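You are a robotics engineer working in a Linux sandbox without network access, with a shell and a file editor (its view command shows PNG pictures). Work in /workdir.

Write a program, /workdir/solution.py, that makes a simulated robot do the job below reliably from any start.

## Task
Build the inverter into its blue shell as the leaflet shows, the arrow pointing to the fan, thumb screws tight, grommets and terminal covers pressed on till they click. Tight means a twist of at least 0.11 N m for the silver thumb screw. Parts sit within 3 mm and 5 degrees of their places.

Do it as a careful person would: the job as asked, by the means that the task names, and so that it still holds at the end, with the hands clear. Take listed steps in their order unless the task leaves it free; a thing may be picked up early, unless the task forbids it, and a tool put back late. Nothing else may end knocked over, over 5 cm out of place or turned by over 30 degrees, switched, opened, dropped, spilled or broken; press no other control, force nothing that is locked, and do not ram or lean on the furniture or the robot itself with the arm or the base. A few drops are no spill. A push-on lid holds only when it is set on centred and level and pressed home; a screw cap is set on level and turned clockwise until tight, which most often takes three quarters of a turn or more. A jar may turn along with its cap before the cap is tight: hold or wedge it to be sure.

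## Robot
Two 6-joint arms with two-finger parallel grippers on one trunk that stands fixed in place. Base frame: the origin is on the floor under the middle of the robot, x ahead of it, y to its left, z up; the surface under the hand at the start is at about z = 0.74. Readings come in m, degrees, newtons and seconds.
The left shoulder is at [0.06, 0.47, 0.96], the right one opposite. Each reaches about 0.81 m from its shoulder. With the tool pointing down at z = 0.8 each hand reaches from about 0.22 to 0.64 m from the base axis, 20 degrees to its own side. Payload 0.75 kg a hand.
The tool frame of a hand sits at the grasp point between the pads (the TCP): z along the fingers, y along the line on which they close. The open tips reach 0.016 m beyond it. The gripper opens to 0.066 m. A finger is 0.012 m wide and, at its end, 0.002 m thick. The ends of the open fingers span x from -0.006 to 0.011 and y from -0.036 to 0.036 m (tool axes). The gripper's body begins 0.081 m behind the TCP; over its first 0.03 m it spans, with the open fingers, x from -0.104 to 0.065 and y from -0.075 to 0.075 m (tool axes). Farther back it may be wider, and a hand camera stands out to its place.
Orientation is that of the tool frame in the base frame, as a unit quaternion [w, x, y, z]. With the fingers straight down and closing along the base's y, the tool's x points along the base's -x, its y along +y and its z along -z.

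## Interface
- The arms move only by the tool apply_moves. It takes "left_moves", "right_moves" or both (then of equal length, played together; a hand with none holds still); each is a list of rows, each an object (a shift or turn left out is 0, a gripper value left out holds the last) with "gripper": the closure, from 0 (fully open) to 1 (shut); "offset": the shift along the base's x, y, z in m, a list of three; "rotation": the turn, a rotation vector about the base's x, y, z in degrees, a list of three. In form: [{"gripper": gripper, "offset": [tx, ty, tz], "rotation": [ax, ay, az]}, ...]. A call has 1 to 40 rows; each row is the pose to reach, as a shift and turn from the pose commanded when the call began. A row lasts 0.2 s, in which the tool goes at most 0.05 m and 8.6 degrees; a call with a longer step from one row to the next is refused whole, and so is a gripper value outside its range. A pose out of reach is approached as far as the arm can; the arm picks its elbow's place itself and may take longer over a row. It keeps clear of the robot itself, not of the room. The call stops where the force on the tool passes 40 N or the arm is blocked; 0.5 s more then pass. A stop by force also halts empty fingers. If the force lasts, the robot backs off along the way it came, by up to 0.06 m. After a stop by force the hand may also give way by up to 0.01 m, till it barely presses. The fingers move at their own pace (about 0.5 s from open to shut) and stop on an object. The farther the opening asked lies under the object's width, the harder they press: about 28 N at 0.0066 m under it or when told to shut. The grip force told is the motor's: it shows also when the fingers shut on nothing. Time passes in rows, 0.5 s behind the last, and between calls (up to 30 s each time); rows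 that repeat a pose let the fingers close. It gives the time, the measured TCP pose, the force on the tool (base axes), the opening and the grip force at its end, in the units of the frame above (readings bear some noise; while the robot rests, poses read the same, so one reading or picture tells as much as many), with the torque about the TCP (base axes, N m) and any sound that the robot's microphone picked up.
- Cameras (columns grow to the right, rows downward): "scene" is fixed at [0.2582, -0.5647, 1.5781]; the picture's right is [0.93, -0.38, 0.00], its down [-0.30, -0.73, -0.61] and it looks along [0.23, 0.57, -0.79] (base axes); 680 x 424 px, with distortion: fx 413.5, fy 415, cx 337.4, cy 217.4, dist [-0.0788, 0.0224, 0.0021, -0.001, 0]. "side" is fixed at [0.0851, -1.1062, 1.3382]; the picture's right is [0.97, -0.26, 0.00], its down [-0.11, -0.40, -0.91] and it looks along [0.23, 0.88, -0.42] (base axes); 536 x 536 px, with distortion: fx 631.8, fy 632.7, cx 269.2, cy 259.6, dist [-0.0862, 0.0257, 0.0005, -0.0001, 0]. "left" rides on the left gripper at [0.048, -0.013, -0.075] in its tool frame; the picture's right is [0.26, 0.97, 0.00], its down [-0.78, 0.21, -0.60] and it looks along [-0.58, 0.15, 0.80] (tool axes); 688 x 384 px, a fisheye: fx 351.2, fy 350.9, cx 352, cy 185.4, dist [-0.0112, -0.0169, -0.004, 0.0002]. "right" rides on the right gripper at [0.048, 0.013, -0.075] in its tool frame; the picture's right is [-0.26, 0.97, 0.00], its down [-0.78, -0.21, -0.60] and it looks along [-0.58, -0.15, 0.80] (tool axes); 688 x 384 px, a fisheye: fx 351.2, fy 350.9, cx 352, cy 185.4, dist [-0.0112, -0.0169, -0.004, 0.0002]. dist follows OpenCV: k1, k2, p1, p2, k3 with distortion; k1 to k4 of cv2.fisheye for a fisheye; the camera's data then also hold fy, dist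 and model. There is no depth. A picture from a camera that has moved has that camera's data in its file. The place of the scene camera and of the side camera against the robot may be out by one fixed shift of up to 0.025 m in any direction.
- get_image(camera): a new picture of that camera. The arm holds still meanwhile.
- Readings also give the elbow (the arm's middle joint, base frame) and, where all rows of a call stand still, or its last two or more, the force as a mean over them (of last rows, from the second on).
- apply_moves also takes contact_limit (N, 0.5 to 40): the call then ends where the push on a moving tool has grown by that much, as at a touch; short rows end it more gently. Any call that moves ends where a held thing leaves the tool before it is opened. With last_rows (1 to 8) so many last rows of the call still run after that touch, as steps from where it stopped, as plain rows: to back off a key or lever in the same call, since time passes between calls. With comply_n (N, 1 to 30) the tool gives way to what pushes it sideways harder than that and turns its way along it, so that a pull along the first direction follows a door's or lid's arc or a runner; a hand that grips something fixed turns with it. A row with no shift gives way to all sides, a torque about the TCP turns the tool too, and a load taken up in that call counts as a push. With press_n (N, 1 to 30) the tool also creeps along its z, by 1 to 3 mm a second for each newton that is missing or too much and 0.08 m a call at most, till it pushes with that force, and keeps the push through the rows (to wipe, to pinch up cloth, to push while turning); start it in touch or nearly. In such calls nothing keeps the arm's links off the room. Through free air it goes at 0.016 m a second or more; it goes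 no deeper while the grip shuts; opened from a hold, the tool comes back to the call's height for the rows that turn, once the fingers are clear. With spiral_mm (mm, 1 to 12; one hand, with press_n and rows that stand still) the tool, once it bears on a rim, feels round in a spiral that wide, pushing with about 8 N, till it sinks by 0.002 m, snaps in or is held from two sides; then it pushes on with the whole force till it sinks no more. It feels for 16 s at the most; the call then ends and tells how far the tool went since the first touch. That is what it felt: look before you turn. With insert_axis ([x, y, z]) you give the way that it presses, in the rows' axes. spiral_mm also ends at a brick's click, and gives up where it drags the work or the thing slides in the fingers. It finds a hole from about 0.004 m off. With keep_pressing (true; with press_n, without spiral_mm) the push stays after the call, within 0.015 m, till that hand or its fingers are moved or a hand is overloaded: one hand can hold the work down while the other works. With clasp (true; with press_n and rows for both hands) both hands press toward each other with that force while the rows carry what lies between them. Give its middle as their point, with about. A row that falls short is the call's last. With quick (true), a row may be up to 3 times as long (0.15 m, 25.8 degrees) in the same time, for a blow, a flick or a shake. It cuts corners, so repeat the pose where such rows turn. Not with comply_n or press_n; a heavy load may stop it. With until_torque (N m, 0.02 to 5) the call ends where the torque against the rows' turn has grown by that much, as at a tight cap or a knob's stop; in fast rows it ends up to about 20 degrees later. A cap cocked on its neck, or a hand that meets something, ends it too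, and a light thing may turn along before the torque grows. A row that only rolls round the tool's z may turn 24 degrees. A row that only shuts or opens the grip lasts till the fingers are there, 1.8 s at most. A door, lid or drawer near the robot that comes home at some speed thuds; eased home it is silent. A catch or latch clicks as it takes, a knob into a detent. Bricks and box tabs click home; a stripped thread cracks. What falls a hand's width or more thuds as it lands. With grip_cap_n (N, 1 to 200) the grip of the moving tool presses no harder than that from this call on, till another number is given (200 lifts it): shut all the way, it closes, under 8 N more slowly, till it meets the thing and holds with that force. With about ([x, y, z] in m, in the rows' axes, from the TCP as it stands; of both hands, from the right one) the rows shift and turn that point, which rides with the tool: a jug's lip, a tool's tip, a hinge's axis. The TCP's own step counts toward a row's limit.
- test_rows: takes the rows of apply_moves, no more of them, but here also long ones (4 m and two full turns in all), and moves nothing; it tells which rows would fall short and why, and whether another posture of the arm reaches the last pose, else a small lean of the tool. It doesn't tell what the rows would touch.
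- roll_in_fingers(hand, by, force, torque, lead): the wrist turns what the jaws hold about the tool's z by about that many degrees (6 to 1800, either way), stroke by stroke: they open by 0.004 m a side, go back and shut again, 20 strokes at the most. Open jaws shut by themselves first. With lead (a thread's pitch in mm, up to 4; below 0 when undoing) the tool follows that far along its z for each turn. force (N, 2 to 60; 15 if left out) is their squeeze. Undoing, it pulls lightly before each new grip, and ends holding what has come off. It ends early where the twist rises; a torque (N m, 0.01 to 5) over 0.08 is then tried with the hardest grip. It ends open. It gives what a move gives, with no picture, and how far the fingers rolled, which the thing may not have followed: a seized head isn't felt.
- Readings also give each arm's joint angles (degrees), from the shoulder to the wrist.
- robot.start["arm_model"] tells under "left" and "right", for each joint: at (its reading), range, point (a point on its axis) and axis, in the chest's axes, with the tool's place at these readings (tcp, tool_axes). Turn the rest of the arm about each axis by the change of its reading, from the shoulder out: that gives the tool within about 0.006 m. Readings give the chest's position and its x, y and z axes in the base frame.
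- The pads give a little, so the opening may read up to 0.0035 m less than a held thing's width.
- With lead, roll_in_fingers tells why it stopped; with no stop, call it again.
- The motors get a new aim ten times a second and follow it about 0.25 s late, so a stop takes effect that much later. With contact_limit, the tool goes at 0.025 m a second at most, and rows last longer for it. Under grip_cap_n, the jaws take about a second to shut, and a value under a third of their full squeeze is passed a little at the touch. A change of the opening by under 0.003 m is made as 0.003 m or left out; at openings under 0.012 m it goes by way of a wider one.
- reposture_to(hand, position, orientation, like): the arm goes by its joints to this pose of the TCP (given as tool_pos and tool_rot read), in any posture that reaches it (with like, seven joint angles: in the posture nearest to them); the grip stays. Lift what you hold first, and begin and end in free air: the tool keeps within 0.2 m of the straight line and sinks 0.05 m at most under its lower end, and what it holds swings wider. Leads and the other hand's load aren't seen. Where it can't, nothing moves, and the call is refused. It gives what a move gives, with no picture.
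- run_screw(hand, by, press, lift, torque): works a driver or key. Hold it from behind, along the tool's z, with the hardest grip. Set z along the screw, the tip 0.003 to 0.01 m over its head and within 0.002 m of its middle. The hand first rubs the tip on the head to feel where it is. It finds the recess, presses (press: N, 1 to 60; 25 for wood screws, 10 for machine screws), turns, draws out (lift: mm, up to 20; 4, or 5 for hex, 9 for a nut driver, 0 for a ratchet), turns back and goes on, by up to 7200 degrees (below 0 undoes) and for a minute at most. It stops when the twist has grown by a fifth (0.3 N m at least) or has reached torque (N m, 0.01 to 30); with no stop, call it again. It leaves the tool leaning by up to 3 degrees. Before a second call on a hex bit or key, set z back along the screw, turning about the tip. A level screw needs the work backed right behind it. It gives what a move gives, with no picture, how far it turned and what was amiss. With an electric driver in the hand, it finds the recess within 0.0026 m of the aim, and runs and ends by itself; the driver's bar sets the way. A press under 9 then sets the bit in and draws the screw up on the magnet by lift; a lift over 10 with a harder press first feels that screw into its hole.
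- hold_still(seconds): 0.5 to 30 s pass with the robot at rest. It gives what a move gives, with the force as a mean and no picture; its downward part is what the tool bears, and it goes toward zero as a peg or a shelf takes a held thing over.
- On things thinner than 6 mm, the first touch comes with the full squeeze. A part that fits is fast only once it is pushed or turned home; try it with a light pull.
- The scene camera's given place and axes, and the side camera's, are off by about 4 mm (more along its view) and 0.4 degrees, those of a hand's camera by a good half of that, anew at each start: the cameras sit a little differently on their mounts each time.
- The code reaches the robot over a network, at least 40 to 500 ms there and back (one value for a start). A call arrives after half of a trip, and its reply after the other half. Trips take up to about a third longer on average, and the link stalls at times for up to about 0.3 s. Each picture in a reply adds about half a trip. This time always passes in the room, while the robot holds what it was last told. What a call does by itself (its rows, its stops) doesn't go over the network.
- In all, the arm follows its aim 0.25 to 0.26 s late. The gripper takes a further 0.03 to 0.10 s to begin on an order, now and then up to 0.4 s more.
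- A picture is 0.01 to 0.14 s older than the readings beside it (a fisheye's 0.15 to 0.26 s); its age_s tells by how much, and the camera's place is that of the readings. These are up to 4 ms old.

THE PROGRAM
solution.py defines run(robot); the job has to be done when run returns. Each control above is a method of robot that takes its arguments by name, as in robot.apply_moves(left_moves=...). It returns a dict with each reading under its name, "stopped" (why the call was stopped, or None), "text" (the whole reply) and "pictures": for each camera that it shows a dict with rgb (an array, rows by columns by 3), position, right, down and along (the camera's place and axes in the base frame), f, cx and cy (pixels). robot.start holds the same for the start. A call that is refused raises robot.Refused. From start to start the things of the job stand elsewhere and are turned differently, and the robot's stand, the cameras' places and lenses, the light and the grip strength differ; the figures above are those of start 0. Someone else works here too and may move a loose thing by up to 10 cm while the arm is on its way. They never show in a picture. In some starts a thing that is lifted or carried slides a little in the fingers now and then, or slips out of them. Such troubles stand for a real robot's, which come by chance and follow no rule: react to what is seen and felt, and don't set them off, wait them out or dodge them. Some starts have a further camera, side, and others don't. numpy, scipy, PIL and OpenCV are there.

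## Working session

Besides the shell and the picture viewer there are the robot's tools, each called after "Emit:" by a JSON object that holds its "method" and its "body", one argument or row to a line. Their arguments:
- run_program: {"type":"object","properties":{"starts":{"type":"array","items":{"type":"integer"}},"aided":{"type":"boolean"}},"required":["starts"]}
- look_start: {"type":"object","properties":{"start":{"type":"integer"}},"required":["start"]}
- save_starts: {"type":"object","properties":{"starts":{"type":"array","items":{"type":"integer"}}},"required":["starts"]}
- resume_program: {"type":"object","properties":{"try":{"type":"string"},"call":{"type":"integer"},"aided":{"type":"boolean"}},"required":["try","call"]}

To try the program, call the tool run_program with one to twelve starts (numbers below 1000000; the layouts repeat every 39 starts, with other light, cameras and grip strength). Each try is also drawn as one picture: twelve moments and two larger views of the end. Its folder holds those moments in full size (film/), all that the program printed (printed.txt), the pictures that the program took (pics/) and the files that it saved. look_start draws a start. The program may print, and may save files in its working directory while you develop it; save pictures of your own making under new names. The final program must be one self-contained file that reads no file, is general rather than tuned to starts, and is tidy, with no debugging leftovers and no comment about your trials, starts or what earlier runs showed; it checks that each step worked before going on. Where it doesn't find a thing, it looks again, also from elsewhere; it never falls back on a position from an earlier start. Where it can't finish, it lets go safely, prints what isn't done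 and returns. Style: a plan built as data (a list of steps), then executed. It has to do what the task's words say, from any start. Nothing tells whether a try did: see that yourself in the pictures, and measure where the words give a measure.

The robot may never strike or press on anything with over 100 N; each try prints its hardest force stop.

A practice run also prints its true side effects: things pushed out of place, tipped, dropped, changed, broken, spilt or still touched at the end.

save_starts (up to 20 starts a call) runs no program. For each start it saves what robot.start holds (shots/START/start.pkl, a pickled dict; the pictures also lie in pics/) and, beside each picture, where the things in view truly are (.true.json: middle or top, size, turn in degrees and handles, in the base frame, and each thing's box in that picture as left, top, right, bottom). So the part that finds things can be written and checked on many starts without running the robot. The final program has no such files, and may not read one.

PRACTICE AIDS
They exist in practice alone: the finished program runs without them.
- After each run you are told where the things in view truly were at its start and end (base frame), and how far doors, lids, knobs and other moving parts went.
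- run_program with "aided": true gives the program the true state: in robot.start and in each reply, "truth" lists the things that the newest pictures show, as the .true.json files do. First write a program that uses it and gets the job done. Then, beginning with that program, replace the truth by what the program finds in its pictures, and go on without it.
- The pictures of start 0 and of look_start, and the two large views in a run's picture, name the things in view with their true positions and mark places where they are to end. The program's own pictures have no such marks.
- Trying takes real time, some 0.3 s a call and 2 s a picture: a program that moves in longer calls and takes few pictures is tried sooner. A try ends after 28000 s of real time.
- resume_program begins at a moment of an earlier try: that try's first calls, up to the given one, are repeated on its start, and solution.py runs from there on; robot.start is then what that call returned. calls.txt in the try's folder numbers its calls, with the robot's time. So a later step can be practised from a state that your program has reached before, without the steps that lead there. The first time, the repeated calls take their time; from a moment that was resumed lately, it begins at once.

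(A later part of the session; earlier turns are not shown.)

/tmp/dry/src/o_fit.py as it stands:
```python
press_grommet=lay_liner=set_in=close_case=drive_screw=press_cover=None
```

```bash
cd /workdir && cat src/n_skill.py
```

```text
# ---------------------------------------------------------------- picking up and putting down

TIPS = pose(PINCH) @ turn(X, 180)
SHORT = 0.0025  # how far above an entry a part is lined up


def sight(cell, arm, thing):
    """Observe a thing that ought to be in view, and give it up for lost if it is not."""
    view = cell.observe(arm, thing)
    if thing.rest and thing.kind is not LOWER and thing not in view.fits:
        as_it_lies = thing.rest._replace(T=pose((0, 0, thing.pose[2, 3] - TABLE), thing.pose[:3, :3]), turns=1)
        found = match([view], thing.shape, [as_it_lies], thing.middle)
        if found and found.score > thing.kind.sure:
            thing.lie(found.T, thing.rest, 3, 4)
            cell.measure_in(view, [thing], [thing])
    glinting = thing.kind is SCREW and thing.rest and thing.rest.lying and Chart(thing.pose[:3, 3], 0.005, MM).share([view], "silver").mean() > 0.5
    if not (glinting or set(cell.riders(thing)) & set(view.fits)):
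        thing.lose()
        raise Trouble("the %s is not where it was" % thing.name)


def close_in(cell, leg):
    """Bring the open fingers round a thing and shut them. On the pad, they must stay above the heat sink."""
    arm, thing, grasp = leg.arm, leg.thing, leg.grasp
    perched = thing.kind is PAD and thing.middle[2] > TABLE + 0.04
    thing.respin(inv(thing.pose) @ leg.pick if thing.kind.sides > 1 else np.eye(4))

    def goal(short):
        return shift(z=0.0016 * perched) @ thing.pose @ grasp.T @ shift(z=-short)

    planned = goal(0)
    cell.attempt = arm, planned
    cell.travel(arm, goal(0.04), grasp.opening)
    for short, pace in ((0.015, 0.025), (0, 0.006)):
        sight(cell, arm, thing)
        if max(np.divide(gap_between(planned, goal(0)), (0.012, 14))) > 1:
            cell.miss(thing)
            raise Trouble("the %s lies otherwise than it seemed" % thing.name)
        arm.glide(goal(short), pace=pace, free=short > 0)
    near = arm.settle(goal(0) @ TIPS, TIPS, (1.0, 1.0, 0.6 if grasp.width < 2 or thing.kind is PAD else 0.8, 1.5, 1.5, 1.5), tries=8) < 7
    if near:
        arm.grip(0)
    if not (near and holds(arm, grasp)):
        arm.grip(grasp.opening)
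        arm.draw_back(0.04)
        thing.loosen(thing.play())
        cell.miss(thing)
        raise Trouble("the fingers did not shut on the %s as they should" % thing.name)


def holds(arm, grasp):
    return min(grasp.width - 2, 0.85 * grasp.width - 1) < arm.gap < grasp.width + 1.2 if grasp.width else arm.gap > 2


def grasped(leg):
    """A part's pose in the tool frame once the fingers have shut on it and drawn it between them."""
    pinch = leg.grasp.T @ pose(PINCH)
    slid = twist(inv(leg.thing.pose @ pinch) @ leg.arm.tool.pose @ pose(PINCH)) * (1, 0, 1, 0, 1, 0)
    return pose(PINCH) @ inv(untwist(slid)) @ inv(pinch)


def pick(cell, leg):
    """Take hold of a thing and lift it."""
    if leg.opener:
        return retilt(cell, leg)
    close_in(cell, leg)
    lift(cell, leg)


def lift(cell, leg):
    arm, thing, held = leg.arm, leg.thing, grasped(leg)
    spread = doubt([2, 0.4, 2], [1, 1.2, 1]) if thing.kind is SCREW else doubt([1.2, 0.4, 1.2], [1.5, 3, 1.5])
    thing.put(arm.tool, held, carried(inv(held) @ pose(PINCH), spread))
    arm.load, arm.leg, arm.busy, thing.haunts, thing.misses = thing, leg, True, [thing.middle], 0
    arm.glide(pose(thing.kind.rise * Z if thing.rest else 0.03 * thing.pose[:3, 2]) @ arm.tool.pose, pace=0.012, free=False)
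    if thing.kind.small:
        arm.draw_back(0.02)
    check_load(cell, arm)


def check_load(cell, arm, *doubted, alone=False):
    """Observe, and make sure that the hand still holds its part. The liner is too thin to show in the fingers' gap."""
    thing = arm.load
    view = cell.observe(arm, *doubted, only=[thing] * alone)
    gone = thing.kind is LINER and thing not in view.fits and np.percentile(Chart(thing.middle, 0.025, MM).share([view], "pale"), 80) < 0.4
    if gone or not holds(arm, arm.leg.grasp):
        arm.drop()
        raise Trouble("the %s has left the fingers" % thing.name)
    return view


class Berth:
    """A held part and the place that it is going to. The z of `upright`, in the part's frame, is the way out of that place."""

    def __init__(self, cell, leg):
        self.cell, self.arm, self.thing, self.site, self.lean = cell, leg.arm, leg.thing, leg.site, np.eye(4)
        self.host, self.entry, self.place, self.opening = leg.site.host, leg.site.entry, leg.place, leg.grasp.opening
        self.leg, self.clicked = leg, False
        self.upright = pose(R=(self.host.pose @ self.place)[:3, :3].T) if leg.site.rest and leg.site.rest.lying else np.eye(4)

    @property
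    def lead(self):
        return self.thing.T @ self.upright @ self.entry.lead

    @property
    def target(self):
        return self.host.pose @ self.place @ self.upright

    @property
    def axis(self):
        return self.target[:3, 2]

    @property
    def off(self):
        """The part's twist from its place."""
        return twist(inv(self.target @ self.lean) @ self.thing.pose @ self.upright)

    def goal(self, height):
        """The tool's pose with the part that far out of its place."""
        return self.target @ shift(z=height) @ self.lean @ inv(self.thing.T @ self.upright)

    def look(self):
        """Measure the load, and what is round it unless that would upset the aim at a hole."""
        return check_load(self.cell, self.arm, self.cell.one(LOWER), alone=self.entry.hole is not None)

    def peek(self, points, share, height, stride, allowed=lambda T: True):
        """Observe from a height over the place, as far aside as it takes for the hand to leave a share of some points in sight."""
        arm, thing, last, over = self.arm, self.thing, self.arm.view, self.goal(height)

        def shows(T):
            camera = inv(T @ arm.camera.T)
            seen = in_sight(last, apply(camera, points), [(last.fingers, camera @ T), (thing.shape, camera @ T @ thing.T)])
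            return seen.mean() >= share and allowed(T)

        steps = sorted(itertools.product(np.arange(-6, 7) * stride, repeat=2), key=norm)
        arm.glide(next(filter(shows, (pose((*step, 0)) @ over for step in steps)), over), pace=0.012)
        return check_load(self.cell, arm, self.cell.one(LOWER))

    def approach(self):
        """Bring the part over its place. Before a seat, make sure of the case, if need be by looking past the part."""
        cell, arm, case, height = self.cell, self.arm, self.cell.one(LOWER), self.entry.heights[0] + self.entry.hover

        def easy(T):
            return (effort(arm, T) < effort(arm, arm.tool.pose) + 1.5
                    and room(hand(arm.gap) + [(self.thing.shape, self.thing.T)], T, cell.scenery([self.thing])) > 0.008)

        cell.attempt = arm, self.goal(0)
        cell.travel(arm, self.goal(height))
        if case in check_load(cell, arm, case).fits or self.site.seat is None:
            return
        miss = self.peek(apply(case.pose, case.shape.footprint[::4]), 0.22, height, 0.022, easy).missed.get(case)
        if miss and miss.seen > 100 and miss.cover < 0.22:
            raise Trouble("the case is not where it was")
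        arm.glide(self.goal(height), pace=0.012)

    def find_hole(self, view):
        """The pose of the mouth of the entry's hole, if that shows in a picture."""
        fit = fit_shape(view, self.entry.hole, self.host.pose @ self.place, doubt([2, 2, 0.01], 0.01), (10, 6, 4, 2, 2))
        return fit.T @ pose(self.entry.hole.middle) if fit.cover > 0.7 else None

    def touch_down(self):
        """Stand the part's tip beside the entry's hole, which tells how far it stands out of the fingers."""
        arm, belief, hole = self.arm, self.cell.belief, self.entry.hole
        top = (hole.middle - self.entry.lead[:3, 3])[2] if hole else self.entry.heights[0]
        self.lean = pose(0.006 * self.place[0, :3])
        arm.glide(self.goal(top + 0.005), pace=0.012)
        last = np.inf
        for height in top + np.arange(1, -10, -2) * MM:
            arm.glide(self.goal(height), pace=0.003, free=False)
            sunk, last = last - self.off[2], self.off[2]
            if last > height + 0.003 and sunk < 0.0008:
                slope = self.thing.slope(self.host)[2:3]
                belief.learn(slope, slope @ belief.P @ slope.T + (0.2 * MM) ** 2, [top - last], 0)
                arm.glide(self.goal(top + 0.008), pace=0.004, free=False)
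                return
        raise Trouble("the %s meets nothing where it should" % self.thing.name)

    def aim(self):
        """Look at the entry's hole from where the hand does not hide it, and move the place to where it shows."""
        arm, thing = self.arm, self.thing
        view = self.peek(apply(self.host.pose @ self.place, self.entry.hole.rim * (2, 2, 1)), 1, self.entry.heights[0] + 0.014, 0.004)
        if thing not in view.fits or angle_between((arm.leg.grasp.T @ thing.T)[:3, 2], Z) > 8:
            raise Trouble("the %s has turned in the fingers" % thing.name)
        mouth = self.find_hole(view)
        if mouth is None:
            raise Trouble("the hole for the %s is not to be seen" % thing.name)
        bore = find_bore(view, mouth, (self.host.pose @ self.site.seat)[:3, 3])
        mouth = mouth @ pose(bore * min(1.0, 0.5 + 0.3 * MM / (norm(bore) + 1e-6)))
        self.place = inv(self.host.pose) @ mouth @ pose(-self.entry.hole.middle)

    def enter(self, height):
        """Line the part up over a height at which it may catch, and take it a little way past."""
        arm = self.arm
        arm.glide(self.goal(height + 0.006), pace=0.012, free=height == self.entry.heights[0])
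        if self.off[2] > height + 0.016:
            self.back_out()
            raise Trouble("something is in the way of the %s" % self.thing.name)
        for good_enough in (np.inf,) if self.entry is FLAT_ENTRY else (0, 2, np.inf):
            self.look()
            if arm.settle(self.goal(height) @ self.lead, self.lead, self.entry.slack, SHORT) < good_enough:
                break
        arm.advance(self.lead, min(SHORT + 0.003, self.off[2] + 0.001))

    def rub(self, force, reach):
        self.arm.rub(self.goal(self.off[2] - 0.0015), self.lead, force, reach * MM)

    def sink(self, depth):
        """Ease the part down to a height, rubbing it free where it catches. Tells whether it got there."""
        rubs, stride = 0, 0.003
        for _ in range(15):
            height = max(depth, self.off[2] - stride)
            if self.off[2] > max(depth, 0) + 0.001:
                self.arm.glide(self.goal(height), pace=0.003, free=False)
            if height > depth and self.off[2] < height + stride / 2:
                stride = 0.008
                continue
            if height == depth or rubs % 2:
                self.look()
            if self.off[2] < max(depth, 0) + (0.0012 + self.entry.give * min(rubs, 3) if self.entry.rubs else 0.0035):
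                return True
            if rubs == len(self.entry.rubs):
                break
            self.rub(*self.entry.rubs[rubs])
            rubs, stride = rubs + 1, 0.004
        return False

    def back_out(self):
        self.arm.glide(self.goal(self.entry.heights[0] + 0.012), pace=0.006, free=False)

    def work_in(self):
        """Take the part past each height at which it may catch, and down as far as it goes freely.

        The tip of a small part is hidden from the camera, so it is also tried to either side along the fingers' faces.
        """
        heights = self.entry.heights
        for aside in (0, 1.1, -1.1, 0, 2.2, -2.2) if self.thing.kind.small else (0, 0, 0):
            self.lean = shift(y=aside * MM)
            if self.entry.hole:
                self.aim()
            for height, stop in zip(heights, [h + 0.006 for h in heights[1:]] + [self.entry.depth]):
                self.enter(height)
                if not self.sink(stop):
                    break
            else:
                return
            self.back_out()
        raise Trouble("the %s does not go in" % self.thing.name)

    def insert(self):
        self.approach()
        self.work_in()

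    def release(self, opening=None):
        """Open the fingers, and take the part to stay where it is, or to drop flat if it leans."""
        arm, thing, rest = self.arm, self.thing, self.site.rest
        arm.relax()
        arm.grip(opening or self.opening)
        arm.unload()
        if rest:
            thing.lie(self.host.pose @ self.place, rest, 3, 5)
        else:
            off = self.off * ((0, 0, self.off[2] > 0, 0, 0, 0) if thing.kind.small else (0.5, 0.5, 0, 0, 0, 0.5))
            thing.put(self.host, self.place @ untwist(off * (self.lean[2, 2] == 1)), 0)
            thing.loosen(thing.play())
        thing.rest, thing.seat, thing.berth, self.lean = rest, self.site.seat, self, np.eye(4)
        self.cell.one(LOWER).loosen(self.cell.one(LOWER).leeway([0.7, 0.7, 0], [0, 0, 0.4]))

    def let_go(self, opening=None):
        self.release(opening)
        self.arm.draw_back(0.05 if self.thing.kind is LINER else 0.035)

    def seen(self):
        """Whether the part shows about where it was let go, from here or else from other sides."""
        cell, thing = self.cell, self.thing
        view = cell.observe(self.arm, thing)
        for astray in (0, 1):
            if thing not in view.fits:
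                thing.loosen(astray * thing.leeway([3, 3, 5], 5))
                view = cell.look_at(thing.middle, 0.14 + 0.8 * thing.shape.radius, thing, unlike=view)
        return thing in view.fits

    def confirm(self):
        if not self.seen():
            self.thing.lose()
            raise Trouble("the %s is not to be seen in its place" % self.thing.name)

    def seated(self):
        """Whether the part is in its seat. A small one that was given up for lost may have been found there again."""
        thing = self.thing
        if thing.kind.small and thing.rest and self.axis @ thing.pose[:3, 2] > 0.9 and norm(self.off[:3] * (1, 1, 0.25)) < 0.005:
            thing.put(self.host, self.place, thing.leeway([1, 1, 4], [2, 2, 0]))
            thing.rest, thing.seat = None, self.site.seat
        return thing.seat is not None

    @property
    def home(self):
        """Whether the part is believed to sit in its place."""
        if self.thing.kind.small:
            return abs(self.off[2]) < (0.003 if self.thing.kind is SCREW else 0.0013)
        return norm(self.off[:3] * (1, 1, 0.8)) < (0.0023 if self.thing.kind is PAD else 0.0028) and np.degrees(norm(self.off[3:])) < 4.5


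def anchored(leg):
    """The leg with its place told in the frame of the site's host, so that it follows what is learnt of the host."""
    return leg._replace(place=inv(leg.site.host.pose) @ leg.place)


def put_down(cell, leg):
    """Leave a held part at a site where it rests. One that may roll is looked for anew."""
    berth = Berth(cell, leg)
    berth.insert()
    berth.let_go()
    if leg.site.rest.lying or not berth.seen():
        leg.thing.lose()
        if not seek(cell, leg.thing):
            raise Trouble("the %s is nowhere to be seen" % leg.thing.name)


def shift_part(cell, leg):
    leg = anchored(leg)
    pick(cell, leg)
    put_down(cell, leg)


def retilt(cell, leg):
    """Take an end with one tilt, and change that. It cannot stand alone, so it stands on the bench between the slack fingers."""
    arm, thing, grasps = leg.arm, leg.thing, [leg.opener, leg.grasp]
    scenery, poses = cell.scenery([thing]), level_poses(np.arange(0.3, 0.6, 0.025), np.arange(-0.4, 0.41, 0.025), range(0, 360, 15))
    poses = poses[Floor(scenery + cell.bounds).clearance(thing.shape, poses) > 0.02]
    costs = reach_costs(cell, grasps, poses)[:, cell.arms.index(arm)].sum(axis=1) + strides(poses, leg.pick) / 5
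    roomy_ones = (poses[k] for k in np.argsort(costs)[:400] if costs[k] < NEVER and sum(crowding(g, poses[k], scenery) for g in grasps) < 0.5)
    if (at := next(roomy_ones, None)) is None:
        raise NoWay("there is no room to stand the %s" % thing.name)
    first = leg._replace(grasp=leg.opener, opener=None, site=Site(at, 0, cell.bench, FLAT_ENTRY, thing.rest), place=at)
    pick(cell, first)
    berth = Berth(cell, first)
    berth.insert()
    at = levelled(thing.pose)
    berth.release(leg.grasp.width + 4)
    try:
        thing.lie(at, thing.rest, 1, 1)
        arm.glide(at @ leg.grasp.T, pace=0.012, free=False)
        arm.settle(at @ leg.grasp.T @ TIPS, TIPS, (1.5, 1.5, 1.5, 2, 2, 2), tries=4)
    finally:
        arm.grip(0)
        lift(cell, leg)


def fetch(cell, step):
    """Get a part for a step into the hand that can build it in, by way of other sites if need be. Returns the last leg."""
    parts, host, case = loose(cell, step.kind), cell.one(step.host), cell.one(LOWER)
    for _ in range(8):
        sites = resting_sites(cell, parts)
        goals = [Site(host.pose @ (seat if host is case else inv(host.seat) @ seat), np.inf, host, step.entry, None, seat)
                 for seat in free_seats(cell, step)]
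        prices = np.r_[np.full(len(sites), np.inf), finishing(cell, step, np.array([goal.T for goal in goals]))]
        _, legs = Relay(cell, parts, sites + goals, step.slants).way(prices)
        if not legs:
            if not (step.kind.small and any(set_aside(cell, part, case.pose[None], True) for part in parts)):
                break
        elif len(legs) == 1:
            leg = anchored(legs[0])
            pick(cell, leg)
            return leg
        elif blocking := [t for t in strewn(cell) if step.kind is UPPER and under(t.middle[None], legs[0].place[None], 0.025).any()]:
            if not set_aside(cell, blocking[0], np.array([case.pose, legs[0].place])):
                break
        else:
            shift_part(cell, legs[0])
            parts = [legs[0].thing]
    for part in parts:
        cell.miss(part)
    raise NoWay("there is no way to bring the %s" % step.kind.name)


def rough_grasps(cell, thing):
    """The best few rough grasps on a thing that lies on its side where no proper grasp can be had."""
    if not (thing.rest and thing.rest.lying) or np.isfinite(Relay(cell, [thing], []).holds(vetted=True)).any():
        return []
    costs = Relay(cell, [thing], [], grasps=thing.kind.rough_grasps).holds(vetted=True).min(axis=0)
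    return [thing.kind.rough_grasps[k] for k in np.argsort(costs)[:8] if np.isfinite(costs[k])]


def set_aside(cell, thing, sweep, roughly=False):
    """Take a small part out of the way of the case, best to where both hands reach it. Tells whether there was a way."""
    sites = [site for site in resting_sites(cell, [thing]) if not roughly or site.rest.lying]
    grasps = rough_grasps(cell, thing) if roughly else thing.kind.grasps
    if not (sites and grasps):
        return False
    points, proper = np.array([site.T[:3, 3] for site in sites]), Relay(cell, [thing], sites)
    reach = np.minimum(np.minimum.reduceat(proper.cost.min(axis=2), proper.first)[1:], 3).sum(axis=1) / 2
    prices = proper.fees[1:] + reach + under(points, sweep, 0.07).any(axis=0)
    prices[in_the_way(cell, points, sweep).any(axis=0)] = np.inf
    _, legs = (Relay(cell, [thing], sites, grasps=grasps) if roughly else proper).way(prices)
    if legs:
        shift_part(cell, legs[0])
    return bool(legs) or not roughly and set_aside(cell, thing, sweep, True)


def locate_case(cell):
    """Look at the whole case. Its edges alone do not tell if it has shifted far along itself."""
    case = cell.one(LOWER)
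    view, riders = cell.look_at(case.middle, 0.25, case), cell.riders(case)
    rests = [case.rest._replace(T=turn(Z, heading(case.pose[:3, 0]) + angle), turns=1) for angle in range(-24, 25, 6)]
    if found := match([view], joined(riders), rests, case.middle, cell.scenery(riders)[:-1]):
        old, new = (fit_shape(view, case.shape, T, doubt([6, 6, 0.3], [0.15, 0.15, 5]), (20, 14, 10, 6, 4, 2, 2)) for T in (case.pose, found.T))
        if new.cover > old.cover and max(np.divide(gap_between(new.T, case.pose), (0.006, 5))) > 1:
            case.lie(levelled(new.T), case.rest, 3, 3)
            cell.measure_in(view, riders, [case])
    if not set(riders) & set(view.fits):
        case.lose()
        raise Trouble("the case is not where it was")


def slide(cell, move):
    """Drag the case along the bench."""
    arm, case, grasp = move.leg.arm, move.leg.thing, move.leg.grasp
    close_in(cell, move.leg)
    try:
        for stop in [*move.sweep[3:-2:3], move.leg.place, move.leg.place]:
            if max(np.divide(gap_between(case.pose, stop), (0.005, 4))) > 1:
                hold = inv(levelled(case.pose)) @ levelled(arm.tool.pose @ inv(grasp.T)) @ grasp.T
                pull = arm.yielding(3.5 * unit((stop @ hold - arm.tool.pose)[:3, 3] * (1, 1, 0)) - 1.5 * Z, PINCH)
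                arm.play([aim + pull for aim in arm.aims_for(arm.line(stop @ hold, 0.012))[:-1]])
                arm.relax()
                case.lie(levelled(arm.tool.pose @ inv(hold)), case.rest, 3, 3)
                cell.observe(arm, case)
    finally:
        arm.grip(grasp.opening)
        case.loosen(case.leeway([1.5, 1.5, 0], [0, 0, 1]))
        arm.draw_back(0.05)
    locate_case(cell)


def stand_case(cell, stances, steps):
    """Move the case, as far as that helps, to where the hands reach what comes next. Small parts are kept clear of it."""
    case, stuck, trifles = cell.one(LOWER), [], 0
    for _ in range(20):
        move = stances.move(steps, stuck)
        trifles += bool(move and strides(case.pose, move.leg.place) < 0.15)
        if trifles > 2 and move and strides(case.pose, move.leg.place) < 0.15:
            move = None
        sweep = move.sweep if move else case.pose[None]
        later = [t for t in strewn(cell) if move or t.kind is not steps[0].kind]
        blocking = [t for t in later if t not in stuck and in_the_way(cell, t.middle[None], sweep).any()]
        if blocking:
            stuck += [] if set_aside(cell, blocking[0], sweep) else blocking[:1]
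        elif move is None:
            return
        elif move.leg.site.entry:
            shift_part(cell, move.leg)
        else:
            slide(cell, move)
```

```bash
cd /workdir && cat src/o_fit.py src/p_plan.py src/q_run.py
```

```text
# ---------------------------------------------------------------- building parts in

LINER_LEAN = shift(y=-0.034) @ turn(X, 6) @ shift(y=0.034)  # leaves room for a finger between the liner and the wall
GRIP_PUSH, POKE_PUSH = 25, 60  # N, as asked for; a part slips in the fingers beyond the first
LID_HOLE = Face(2.6, 0, hole=True)
HEAD = shift(z=0.01) @ turn(X, 180)
STROKE, LAST_STROKE = 280, 100  # degrees
FIRM, TIGHT = 0.05, 0.125  # N m: the rise of the twist that ends a stroke, and what a screw must bear
PITCH = 0.5 * MM


def set_in(berth):
    berth.insert()
    berth.let_go()


def slide_in(berth):
    """There is little room for the fingers to open beside the board."""
    berth.insert()
    berth.let_go(berth.leg.grasp.width + 8)


def check_fit(berth):
    """A part that does not sit right counts as loose again."""
    berth.confirm()
    if not berth.home:
        berth.thing.seat = None
        raise Trouble("the %s does not sit right" % berth.thing.name)


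def review(cell, thing):
    """Check once more on a part that lies loose in its seat."""
    thing.loosen(thing.leeway([3, 3, 0], [0, 0, 4]))
    thing.berth.arm = cell.look_at(thing.middle, 0.17, thing).arm
    check_fit(thing.berth)


def wipe(berth):
    """Push the liner to and fro with the shut fingertips, so that neither edge stays up on a ledge."""
    cell, ways = berth.cell, LINER.pokes
    costs = reach_costs(cell, ways, berth.target) + [[arm is not berth.arm] for arm in cell.arms]
    costs += [crowding(way, shift(z=0.004) @ berth.target, cell.scenery([berth.thing])) for way in ways]
    side, k = np.unravel_index(costs.argmin(), costs.shape)
    arm = berth.arm = cell.arms[side]

    def touch(aside, height):
        return berth.target @ shift(y=aside * MM, z=height * MM) @ ways[k].T

    cell.travel(arm, touch(0, 20), 0)
    cell.observe(arm, berth.thing)
    arm.glide(touch(0, 0), pace=0.006, free=False)
    path = [arm.reach(touch(aside, 0)) for aside in (0, *range(0, 14, 2), *range(14, -14, -2), -14, -12, -10)]
    arm.play(np.array(arm.aims_for(path)) + arm.yielding(-4 * Z, PINCH))
    berth.thing.loosen(berth.thing.play())
    arm.draw_back(0.05)


def lay_liner(berth):
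    berth.lean = LINER_LEAN
    berth.approach()
    berth.enter(berth.entry.heights[0])
    berth.arm.glide(berth.goal(0), pace=0.003, free=False)
    berth.rub(1, 2)
    berth.let_go(5)
    wipe(berth)


def check_liner(berth):
    berth.cell.look_at(berth.thing.middle, 0.2, berth.thing)
    berth.confirm()
    berth.thing.watched = False


def lid_offsets(cell):
    """How far the upper shell's holes lie off their posts at two opposite corners, in the case's axes."""
    case, offsets = cell.one(LOWER), []
    for a in (1, -1):
        for b in (a, -a, a):
            post = shift(a * 0.101, b * 0.0375, 0.0609)
            with suppress(Blind):
                view = cell.look_at((case.pose @ post)[:3, 3], 0.14, cell.one(UPPER))
                fit = fit_shape(view, LID_HOLE, case.pose @ post, doubt([2, 2, 0.01], 0.01), (10, 6, 4, 2, 2))
                if fit.cover > 0.7:
                    expected = apply(inv(fit.T), (case.pose @ post)[:3, 3]) * (1, 1, 0)
                    bore = find_bore(view, fit.T, (case.pose @ post)[:3, 3])
                    offsets.append(-expected - 0.7 * (bore - expected) * (norm(bore - expected) < 1.5 * MM))
                    break
        else:
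            raise Trouble("the upper shell's holes are not to be seen")
    return np.array(offsets)


def true_lid(berth):
    """Shift the upper shell until its holes are over the posts. From here on, both shells are measured as one."""
    cell, lid, case = berth.cell, berth.thing, berth.cell.one(LOWER)
    check_fit(berth)
    for allowed in (1.2, 1.4, 1.7, 2.1):
        offsets = lid_offsets(cell)
        off, worst = np.r_[offsets.mean(axis=0), 0, 0, (offsets[0] - offsets[1])[1] / 0.202], np.linalg.norm(offsets, axis=1).max()
        lid.put(case, untwist(off) @ berth.place, doubt([0.3, 0.3, 0.2], [0.3, 0.1, 0.15]))
        if worst < allowed * MM:
            break
        if worst > 3.3 * MM or allowed == 2.1:
            lid.seat = None
            raise Trouble("the upper shell's holes are off the posts")
        arm, grasp = berth.arm, berth.leg.grasp
        close_in(cell, berth.leg._replace(pick=lid.pose))
        try:
            lid.T = untwist(off) @ berth.place
            arm.settle(case.pose @ shift(z=0.001) @ berth.place, grasped(berth.leg), (0.3, 0.3, 1.0, 1.5, 0.4, 0.2), tries=12)
            arm.relax()
        finally:
            arm.grip(grasp.opening)
            arm.draw_back(0.035)
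            lid.put(case, berth.place, lid.play())
    lid.put(case, lid.T, doubt(0, 0))
    case.shape = joined([case, lid])
    for thing in cell.riders(cell.one(BOARD)) + [lid]:
        thing.watched = False


# ---- push fits

@contextmanager
def steadied(berth, T, gap):
    """Have the other hand hold the case if a push from the tool pose T would slide it. Yields how to brace it."""
    cell, helper, case = berth.cell, berth.arm.partner, berth.cell.one(LOWER)
    if not berth.entry.level:
        yield lambda force: None
        return
    if (grasp := steadying(cell, berth.arm, T, gap)[1]) is None:
        raise NoWay("the %s hand cannot hold the case" % helper.side)
    close_in(cell, Leg(case, helper, grasp, case.pose, None, None))
    try:
        hold = helper.lead(helper.q, 0)
        yield lambda force: helper.play([hold + helper.yielding(0.8 * force * berth.axis - min(force, 10) * Z, PINCH)] * 2)
    finally:
        helper.relax()
        helper.grip(grasp.opening)
        helper.draw_back(0.04)


def press(berth, home, point, most, brace, highest=np.inf):
    """Push a point of the tool towards where it is in the pose `home`, harder and harder, until the part clicks.

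    Tells whether it got below the height `highest`; if a light push does not do that, no harder one is tried.
    A part that gets far beyond its place has missed it.
    """
    arm, axis, lowest = berth.arm, berth.axis, -0.011

    def height():
        return axis @ (apply(arm.tool.pose, point) - apply(home, point))

    def push(force, rows):
        aim = arm.lead(arm.reach(pose(height() * axis) @ home), 0) + arm.yielding(-force * axis, point)
        arm.play(aim + arm.tremor(pose(point), 0.5 * MM, rows))

    with suppress(Stopped):
        for force in (8, *range(15, most + 1, 5)):
            brace(force)
            push(force, 4)
            astray = height() < lowest or force > 8 and height() > highest
            if arm.clicked or arm.partner.clicked or astray or norm(arm.force) > 35:
                break
        for share in (0.5, 0):
            push(share * force, 0)
            brace(share * force)
    berth.clicked = arm.clicked or arm.partner.clicked
    return berth.clicked or lowest < height() < highest


def push_on(berth):
    """Line a part up, and push it on as far as the grip can."""
    berth.approach()
    if not berth.entry.level:
        berth.touch_down()
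    berth.arm.clicked = berth.arm.partner.clicked = False
    with steadied(berth, berth.goal(0), berth.opening) as brace:
        for _ in range(2):
            berth.work_in()
            if press(berth, berth.goal(0), berth.lead[:3, 3], GRIP_PUSH, brace, berth.entry.depth + 0.0025):
                berth.release()
                break
            berth.back_out()
        else:
            raise Trouble("the %s does not go in" % berth.thing.name)
    berth.arm.draw_back(0.035)


def poke(berth):
    """Press on a part's end with the shut fingertips."""
    cell, thing = berth.cell, berth.thing
    places, ways = thing.kind.alike(berth.place), thing.kind.pokes
    costs = reach_costs(cell, ways, berth.host.pose @ places)
    costs[:, 1 - cell.arms.index(berth.arm)] += np.inf if berth.entry.level else 1
    vetted = set()
    while (best := np.unravel_index(costs.argmin(), costs.shape)) not in vetted:
        vetted.add(best)
        at, way = berth.host.pose @ places[best[0]], ways[best[2]]
        costs[best] += crowding(way, at, cell.scenery([thing]), 0.02 * berth.axis)
        if berth.entry.level and np.isfinite(costs[best]):
            costs[best] += steadying(cell, berth.arm, at @ way.T, 0)[0] / 2
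    k, side, way = best
    arm, home = cell.arms[side], places[k] @ ways[way].T
    spot = inv(ways[way].T) @ shift(z=thing.kind.shape.high[2])

    def goal(short):
        return pose((berth.off[2] + short) * berth.axis) @ berth.host.pose @ home

    berth.arm, arm.busy = arm, True
    cell.travel(arm, goal(0.012) @ shift(z=-0.02), 0)
    with steadied(berth, goal(0), 0) as brace:
        cell.observe(arm, thing)
        arm.glide(goal(0.006), pace=0.012)
        cell.observe(arm, thing)
        arm.settle(goal(0) @ spot, spot, (1, 1, 1.2, 3, 3, 9), SHORT, tries=5)
        arm.advance(spot, SHORT + MM)
        press(berth, berth.host.pose @ home, spot[:3, 3], POKE_PUSH, brace)
        arm.glide(pose(0.015 * berth.axis) @ arm.tool.pose, pace=0.006, free=False)
    thing.loosen(doubt([0, 0, 4], 0))
    arm.spoilt += [] if berth.clicked else [goal(0)]
    arm.unload()
    arm.draw_back(0.03)
    arm.grip(30)


def press_home(berth):
    """A part is home once it has clicked, or if three of the hardest pushes have left it in its place."""
    for _ in range(3):
        if not berth.clicked:
            berth.confirm()
            poke(berth)
    if berth.clicked:
        berth.thing.put(berth.host, berth.place, doubt(0.3, [1, 1, 0]))
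        berth.cell.observe(berth.arm)
    else:
        berth.confirm()
        if not berth.home:
            raise Trouble("the %s has not clicked" % berth.thing.name)


# ---- screws

def wind(arm, angle):
    """Turn what the fingers hold clockwise, pressing down lightly. Tells whether it grew firm on the way."""
    start = arm.lead(arm.q, 0) + arm.yielding(-2 * Z, PINCH)
    arm.play([start])
    with suppress(Stopped):
        arm.play([start + arm.clockwise * angle] * 3, until_torque=FIRM)
    arm.relax()
    return not arm.aim_known


def bears_twist(arm):
    """Have the wrist try what the fingers hold with the full twist. Tells whether it stood that.

    That leaves the fingers wide open, perhaps with one behind a fin, so the hand rises before they close.
    """
    arm.read(arm.robot.roll_in_fingers(hand=arm.side, by=120, force=30, torque=TIGHT, lead=PITCH / MM))
    stood = "rose to the torque" in arm.reply["text"]
    arm.lose_aim()
    arm.draw_back(0.025)
    return stood


def take_head(berth, angle):
    """Wind the open hand back for a stroke, centre it on the screw and shut it. Returns how far it may turn."""
    arm = berth.arm
    arm.regain_aim()
    arm.play([np.r_[arm.aim[:5], -arm.chain.sense * angle / 2]] * 2)
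    berth.cell.observe(arm)
    if gap_between(arm.tool.pose, twirl(berth, arm.tool.pose))[0] > 0.008:
        arm.glide(twirl(berth, arm.tool.pose) @ shift(z=-0.002), pace=0.006)
    arm.settle(twirl(berth, arm.tool.pose) @ HEAD, HEAD, (0.7, 0.8, 0.8, 1.2, 1.2, 10), tries=6)
    arm.grip(0)
    if not holds(arm, TWIRL):
        raise Trouble("the fingers did not shut on the thumb screw")
    return angle / 2 - arm.chain.sense * arm.q[5]


def twirl(berth, like):
    """The tool's pose on the head of a screw in its post, turned about the vertical like another pose."""
    return pose(berth.thing.pose[:3, 3]) @ turn(Z, heading(like[:3, 0])) @ TWIRL.T


def stand_screw(berth):
    """Put a screw into its post, down to the thread."""
    berth.approach()
    berth.touch_down()
    berth.work_in()
    berth.let_go()


def tighten(berth):
    """Turn a screw, stroke by stroke, until it feels firm and then bears the full twist."""
    cell, screw, firm = berth.cell, berth.thing, False
    poses = spins(pose(screw.pose[:3, 3]), 6) @ TWIRL.T @ shift(z=-0.035)
    costs = np.array([np.minimum(effort(arm, poses), NEVER) + np.isnan(arm.joints_for_all(poses)[:, 0]) for arm in cell.arms])
    side, k = np.unravel_index(costs.argmin(), costs.shape)
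    arm = berth.arm = cell.arms[side]
    over = arm.reach(poses[k])
    cell.travel(arm, arm.pose_at(np.r_[over[:5], -arm.chain.sense * STROKE / 2]), TWIRL.opening)
    for short in (0.014, 0.002):
        view = cell.observe(arm, screw)
        if screw not in view.fits and berth.find_hole(view) is not None:
            screw.lose()
            raise Trouble("the thumb screw is not in its hole")
        arm.glide(twirl(berth, arm.tool.pose) @ shift(z=-short), pace=0.006)
    try:
        for _ in range(18):
            angle = take_head(berth, LAST_STROKE if firm else STROKE)
            if firm and bears_twist(arm):
                return
            firm = not firm and wind(arm, angle)
            arm.grip(TWIRL.opening)
            screw.T = screw.T @ shift(z=-np.clip(berth.off[2], 0, PITCH * angle / 360))
            screw.loosen(doubt([0.25, 0.25, 0.15], 0))
    finally:
        arm.grip(TWIRL.opening)
        arm.draw_back(0.035)
    raise Trouble("the thumb screw does not get tight")


# ---------------------------------------------------------------- the job

@dataclass(eq=False)
class Step:
    """Fill each of the `seats` (poses in the lower shell's frame) with a part of a kind.

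    `put` gets the held part into its seat; `secure` makes it fast and checks it.
    `host` is the part that it fits to; `slants` limits the grasp's tilt; it `hides` a part that may have strayed meanwhile;
    `finish` is a grasp that has to be within reach in the seat afterwards. Just before the step, the case may be `light` enough
    to be lifted; `unsteady` is the cost of moving it then, for what lies loose on it.
    """
    text: str
    kind: Kind
    seats: list
    entry: Entry
    put: callable
    secure: callable
    host: Kind = LOWER
    slants: tuple = (-90, 90)
    hides: Kind = None
    finish: Grasp = None
    light: bool = False
    unsteady: float = 0

    @cached_property
    def fitting(self):
        """For each seat: the part's poses in it and the grasps that have room there, with the cost of their crowding."""
        ways = {id(seat): [(at, k, crowding(grasp, roomy(self.kind, at), built_before(self.kind), self.kind.rise * at[:3, 2]))
                           for at in self.kind.alike(seat)[:self.kind.sides:1 + self.kind.small] for k, grasp in enumerate(self.kind.grasps)
                           if self.slants[0] <= slant(grasp) <= self.slants[1] and (at @ grasp.T)[2, 2] < -0.35] for seat in self.seats}
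        return {key: [way for way in found if np.isfinite(way[2])] for key, found in ways.items()}


BOARD_SEAT = shift(z=0.0068)
FAN_SEAT, OUTLET_SEAT = shift(-0.1124, 0, 0.003) @ turn(Z, -90), shift(0.1124, 0, 0.003) @ turn(Z, 90)
END_ENTRY = Entry((0.0266,), 0.04, np.eye(4), (0.35, 0.7, 1.2, 1.5, 0.6, 0.8))
SCREW_ENTRY = Entry((0.0087,), 0.02, shift(z=-0.0175), (0.3, 0.3, 1.2, 1.5, 1.5, 9), ((1, 0.8), (1.5, 1.1), (2, 1.5)),
                    hole=Face(2.6, -7.6, hole=True), depth=0.004, give=0)
COVER_ENTRY = Entry((0.0155,), 0.025, shift(z=-0.0095), (0.4, 0.4, 1.2, 1.5, 1.5, 9), depth=0.008, level=True)
PLAN = [
    Step("press the grommets into the flanges", GROMMET, [shift(a * 0.07, b * 0.061, 0.0128) for a, b in CORNERS],
         Entry((0.0084,), 0.03, shift(z=-0.0127), (0.5, 0.5, 1.2, 2, 2, 9), depth=0.005), push_on, press_home,
         slants=(-30, 30), light=True),
    Step("lay the liner in the lower shell", LINER, [shift(z=0.003)],
         Entry((0.008,), 0.06, np.eye(4), (0.6, 0.8, 1.2, 1.5, 1, 0.8)), lay_liner, check_liner, light=True),
    Step("set the circuit board on the liner", BOARD, [BOARD_SEAT],
         Entry((0.023, 0.003), 0.045, np.eye(4), (0.5, 0.7, 1.2, 1, 0.6, 0.5)), set_in, check_fit, light=True),
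    Step("lay the thermal pad on the heat sink", PAD, [BOARD_SEAT @ shift(-0.022, 0.0298, 0.049)],
         Entry((0.0,), 0.03, np.eye(4), (0.7, 0.6, 1.2, 2, 1.5, 1.2), rubs=(), depth=0.0015), set_in, check_fit, host=BOARD),
    Step("slide the fan end in at the arrow's head", FAN, [FAN_SEAT], END_ENTRY, slide_in, check_fit, unsteady=20),
    Step("slide the outlet end in", OUTLET, [OUTLET_SEAT], END_ENTRY, slide_in, check_fit, unsteady=20),
    Step("put the upper shell on", UPPER, [UPPER_SEAT],
         Entry((0.029, 0), 0.03, np.eye(4), (0.45, 0.35, 1.2, 1, 0.5, 0.25)), set_in, true_lid, hides=PAD, unsteady=20),
    Step("screw the thumb screws tight", SCREW, [UPPER_SEAT @ shift(a * 0.101, b * 0.0375, 0.0385) for a, b in CORNERS],
         SCREW_ENTRY, stand_screw, tighten, slants=(0, 55), finish=TWIRL, unsteady=15),
] + [
    Step("press the %s on" % kind.name, kind, [FAN_SEAT @ shift(x, -0.0185, 0.042) @ turn(X, 90)], COVER_ENTRY, push_on, press_home,
         host=FAN) for kind, x in ((RED_COVER, 0.0271), (BLACK_COVER, -0.0271))
]


def put_back(cell, arm):
    """Put down the part that a hand holds at the easiest site, or else where it was taken from."""
    leg, thing = arm.leg, arm.load
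    relay = Relay(cell, [thing], resting_sites(cell, [thing], at_once=True), grasps=[leg.grasp._replace(T=inv(thing.T))])
    origin = Site(leg.pick, 0, cell.bench, RACK_ENTRY, thing.rest or thing.kind.rests[0])
    for way in itertools.chain(relay.outlets(arm), [leg._replace(site=origin, place=leg.pick)]):
        with suppress(Trouble):
            put_down(cell, anchored(way))
        if arm.load is None:
            return
    arm.drop()


def clear_away(cell):
    """Get both hands empty and out of the way, as far as that can be done."""
    for arm in cell.arms:
        with suppress(Trouble, cell.robot.Refused):
            if arm.load:
                put_back(cell, arm)
        with suppress(Trouble, cell.robot.Refused):
            arm.busy = arm.load is not None
            cell.park(arm)


def find_lost(cell, step, sought):
    """Look for all that is lost; for what the step can do without, only once."""
    for thing in cell.things:
        needed = thing.kind in (step.kind, LOWER)
        if thing.lost and thing.kind not in HOLDERS and (needed or thing not in sought) and not seek(cell, thing):
            sought.append(thing)
            if needed:
                raise Trouble("the %s is nowhere to be seen" % thing.name)


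def carry_out(cell, stances, steps):
    """Do the first of the steps. After a trouble the hands are cleared and the rest of the step is planned anew."""
    step, case, berth, troubles, sought = steps[0], cell.one(LOWER), None, 0, []
    while berth or free_seats(cell, step):
        if step.hides and loose(cell, step.hides):
            carry_out(cell, stances, [other for other in PLAN if other.kind is step.hides] + steps)
        try:
            if troubles and not case.lost:
                with suppress(Trouble):
                    locate_case(cell)
            find_lost(cell, step, sought)
            if not (berth and berth.seated()):
                if not (step.hides and cell.one(step.kind).parent is case):
                    stand_case(cell, stances, steps)
                    for thing in cell.all(step.hides):
                        review(cell, thing)
                berth = Berth(cell, fetch(cell, step))
                step.put(berth)
            step.secure(berth)
            berth = None
        except (Trouble, cell.robot.Refused) as trouble:
            troubles += 1
            if troubles > 8 + 2 * len(step.seats):
                raise
            print("Trying again to %s: %s." % (step.text, trouble))
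            if isinstance(trouble, NoWay):
                stances.barred.append((step, case.pose))
            elif cell.attempt:
                cell.attempt[0].spoilt.append(cell.attempt[1])
            clear_away(cell)
            cell.attempt = None
    for arm in cell.arms:
        arm.spoilt.clear()


def run(robot):
    cell, steps = Cell(robot), list(PLAN)
    try:
        calibrate(cell)
        survey(cell)
        stances = Stances(cell)
        while steps:
            carry_out(cell, stances, steps)
            print("Done:", steps.pop(0).text)
    except (Trouble, robot.Refused) as trouble:
        print("Giving up: %s." % trouble)
    clear_away(cell)
    for step in steps:
        print("Not done:", step.text)
```

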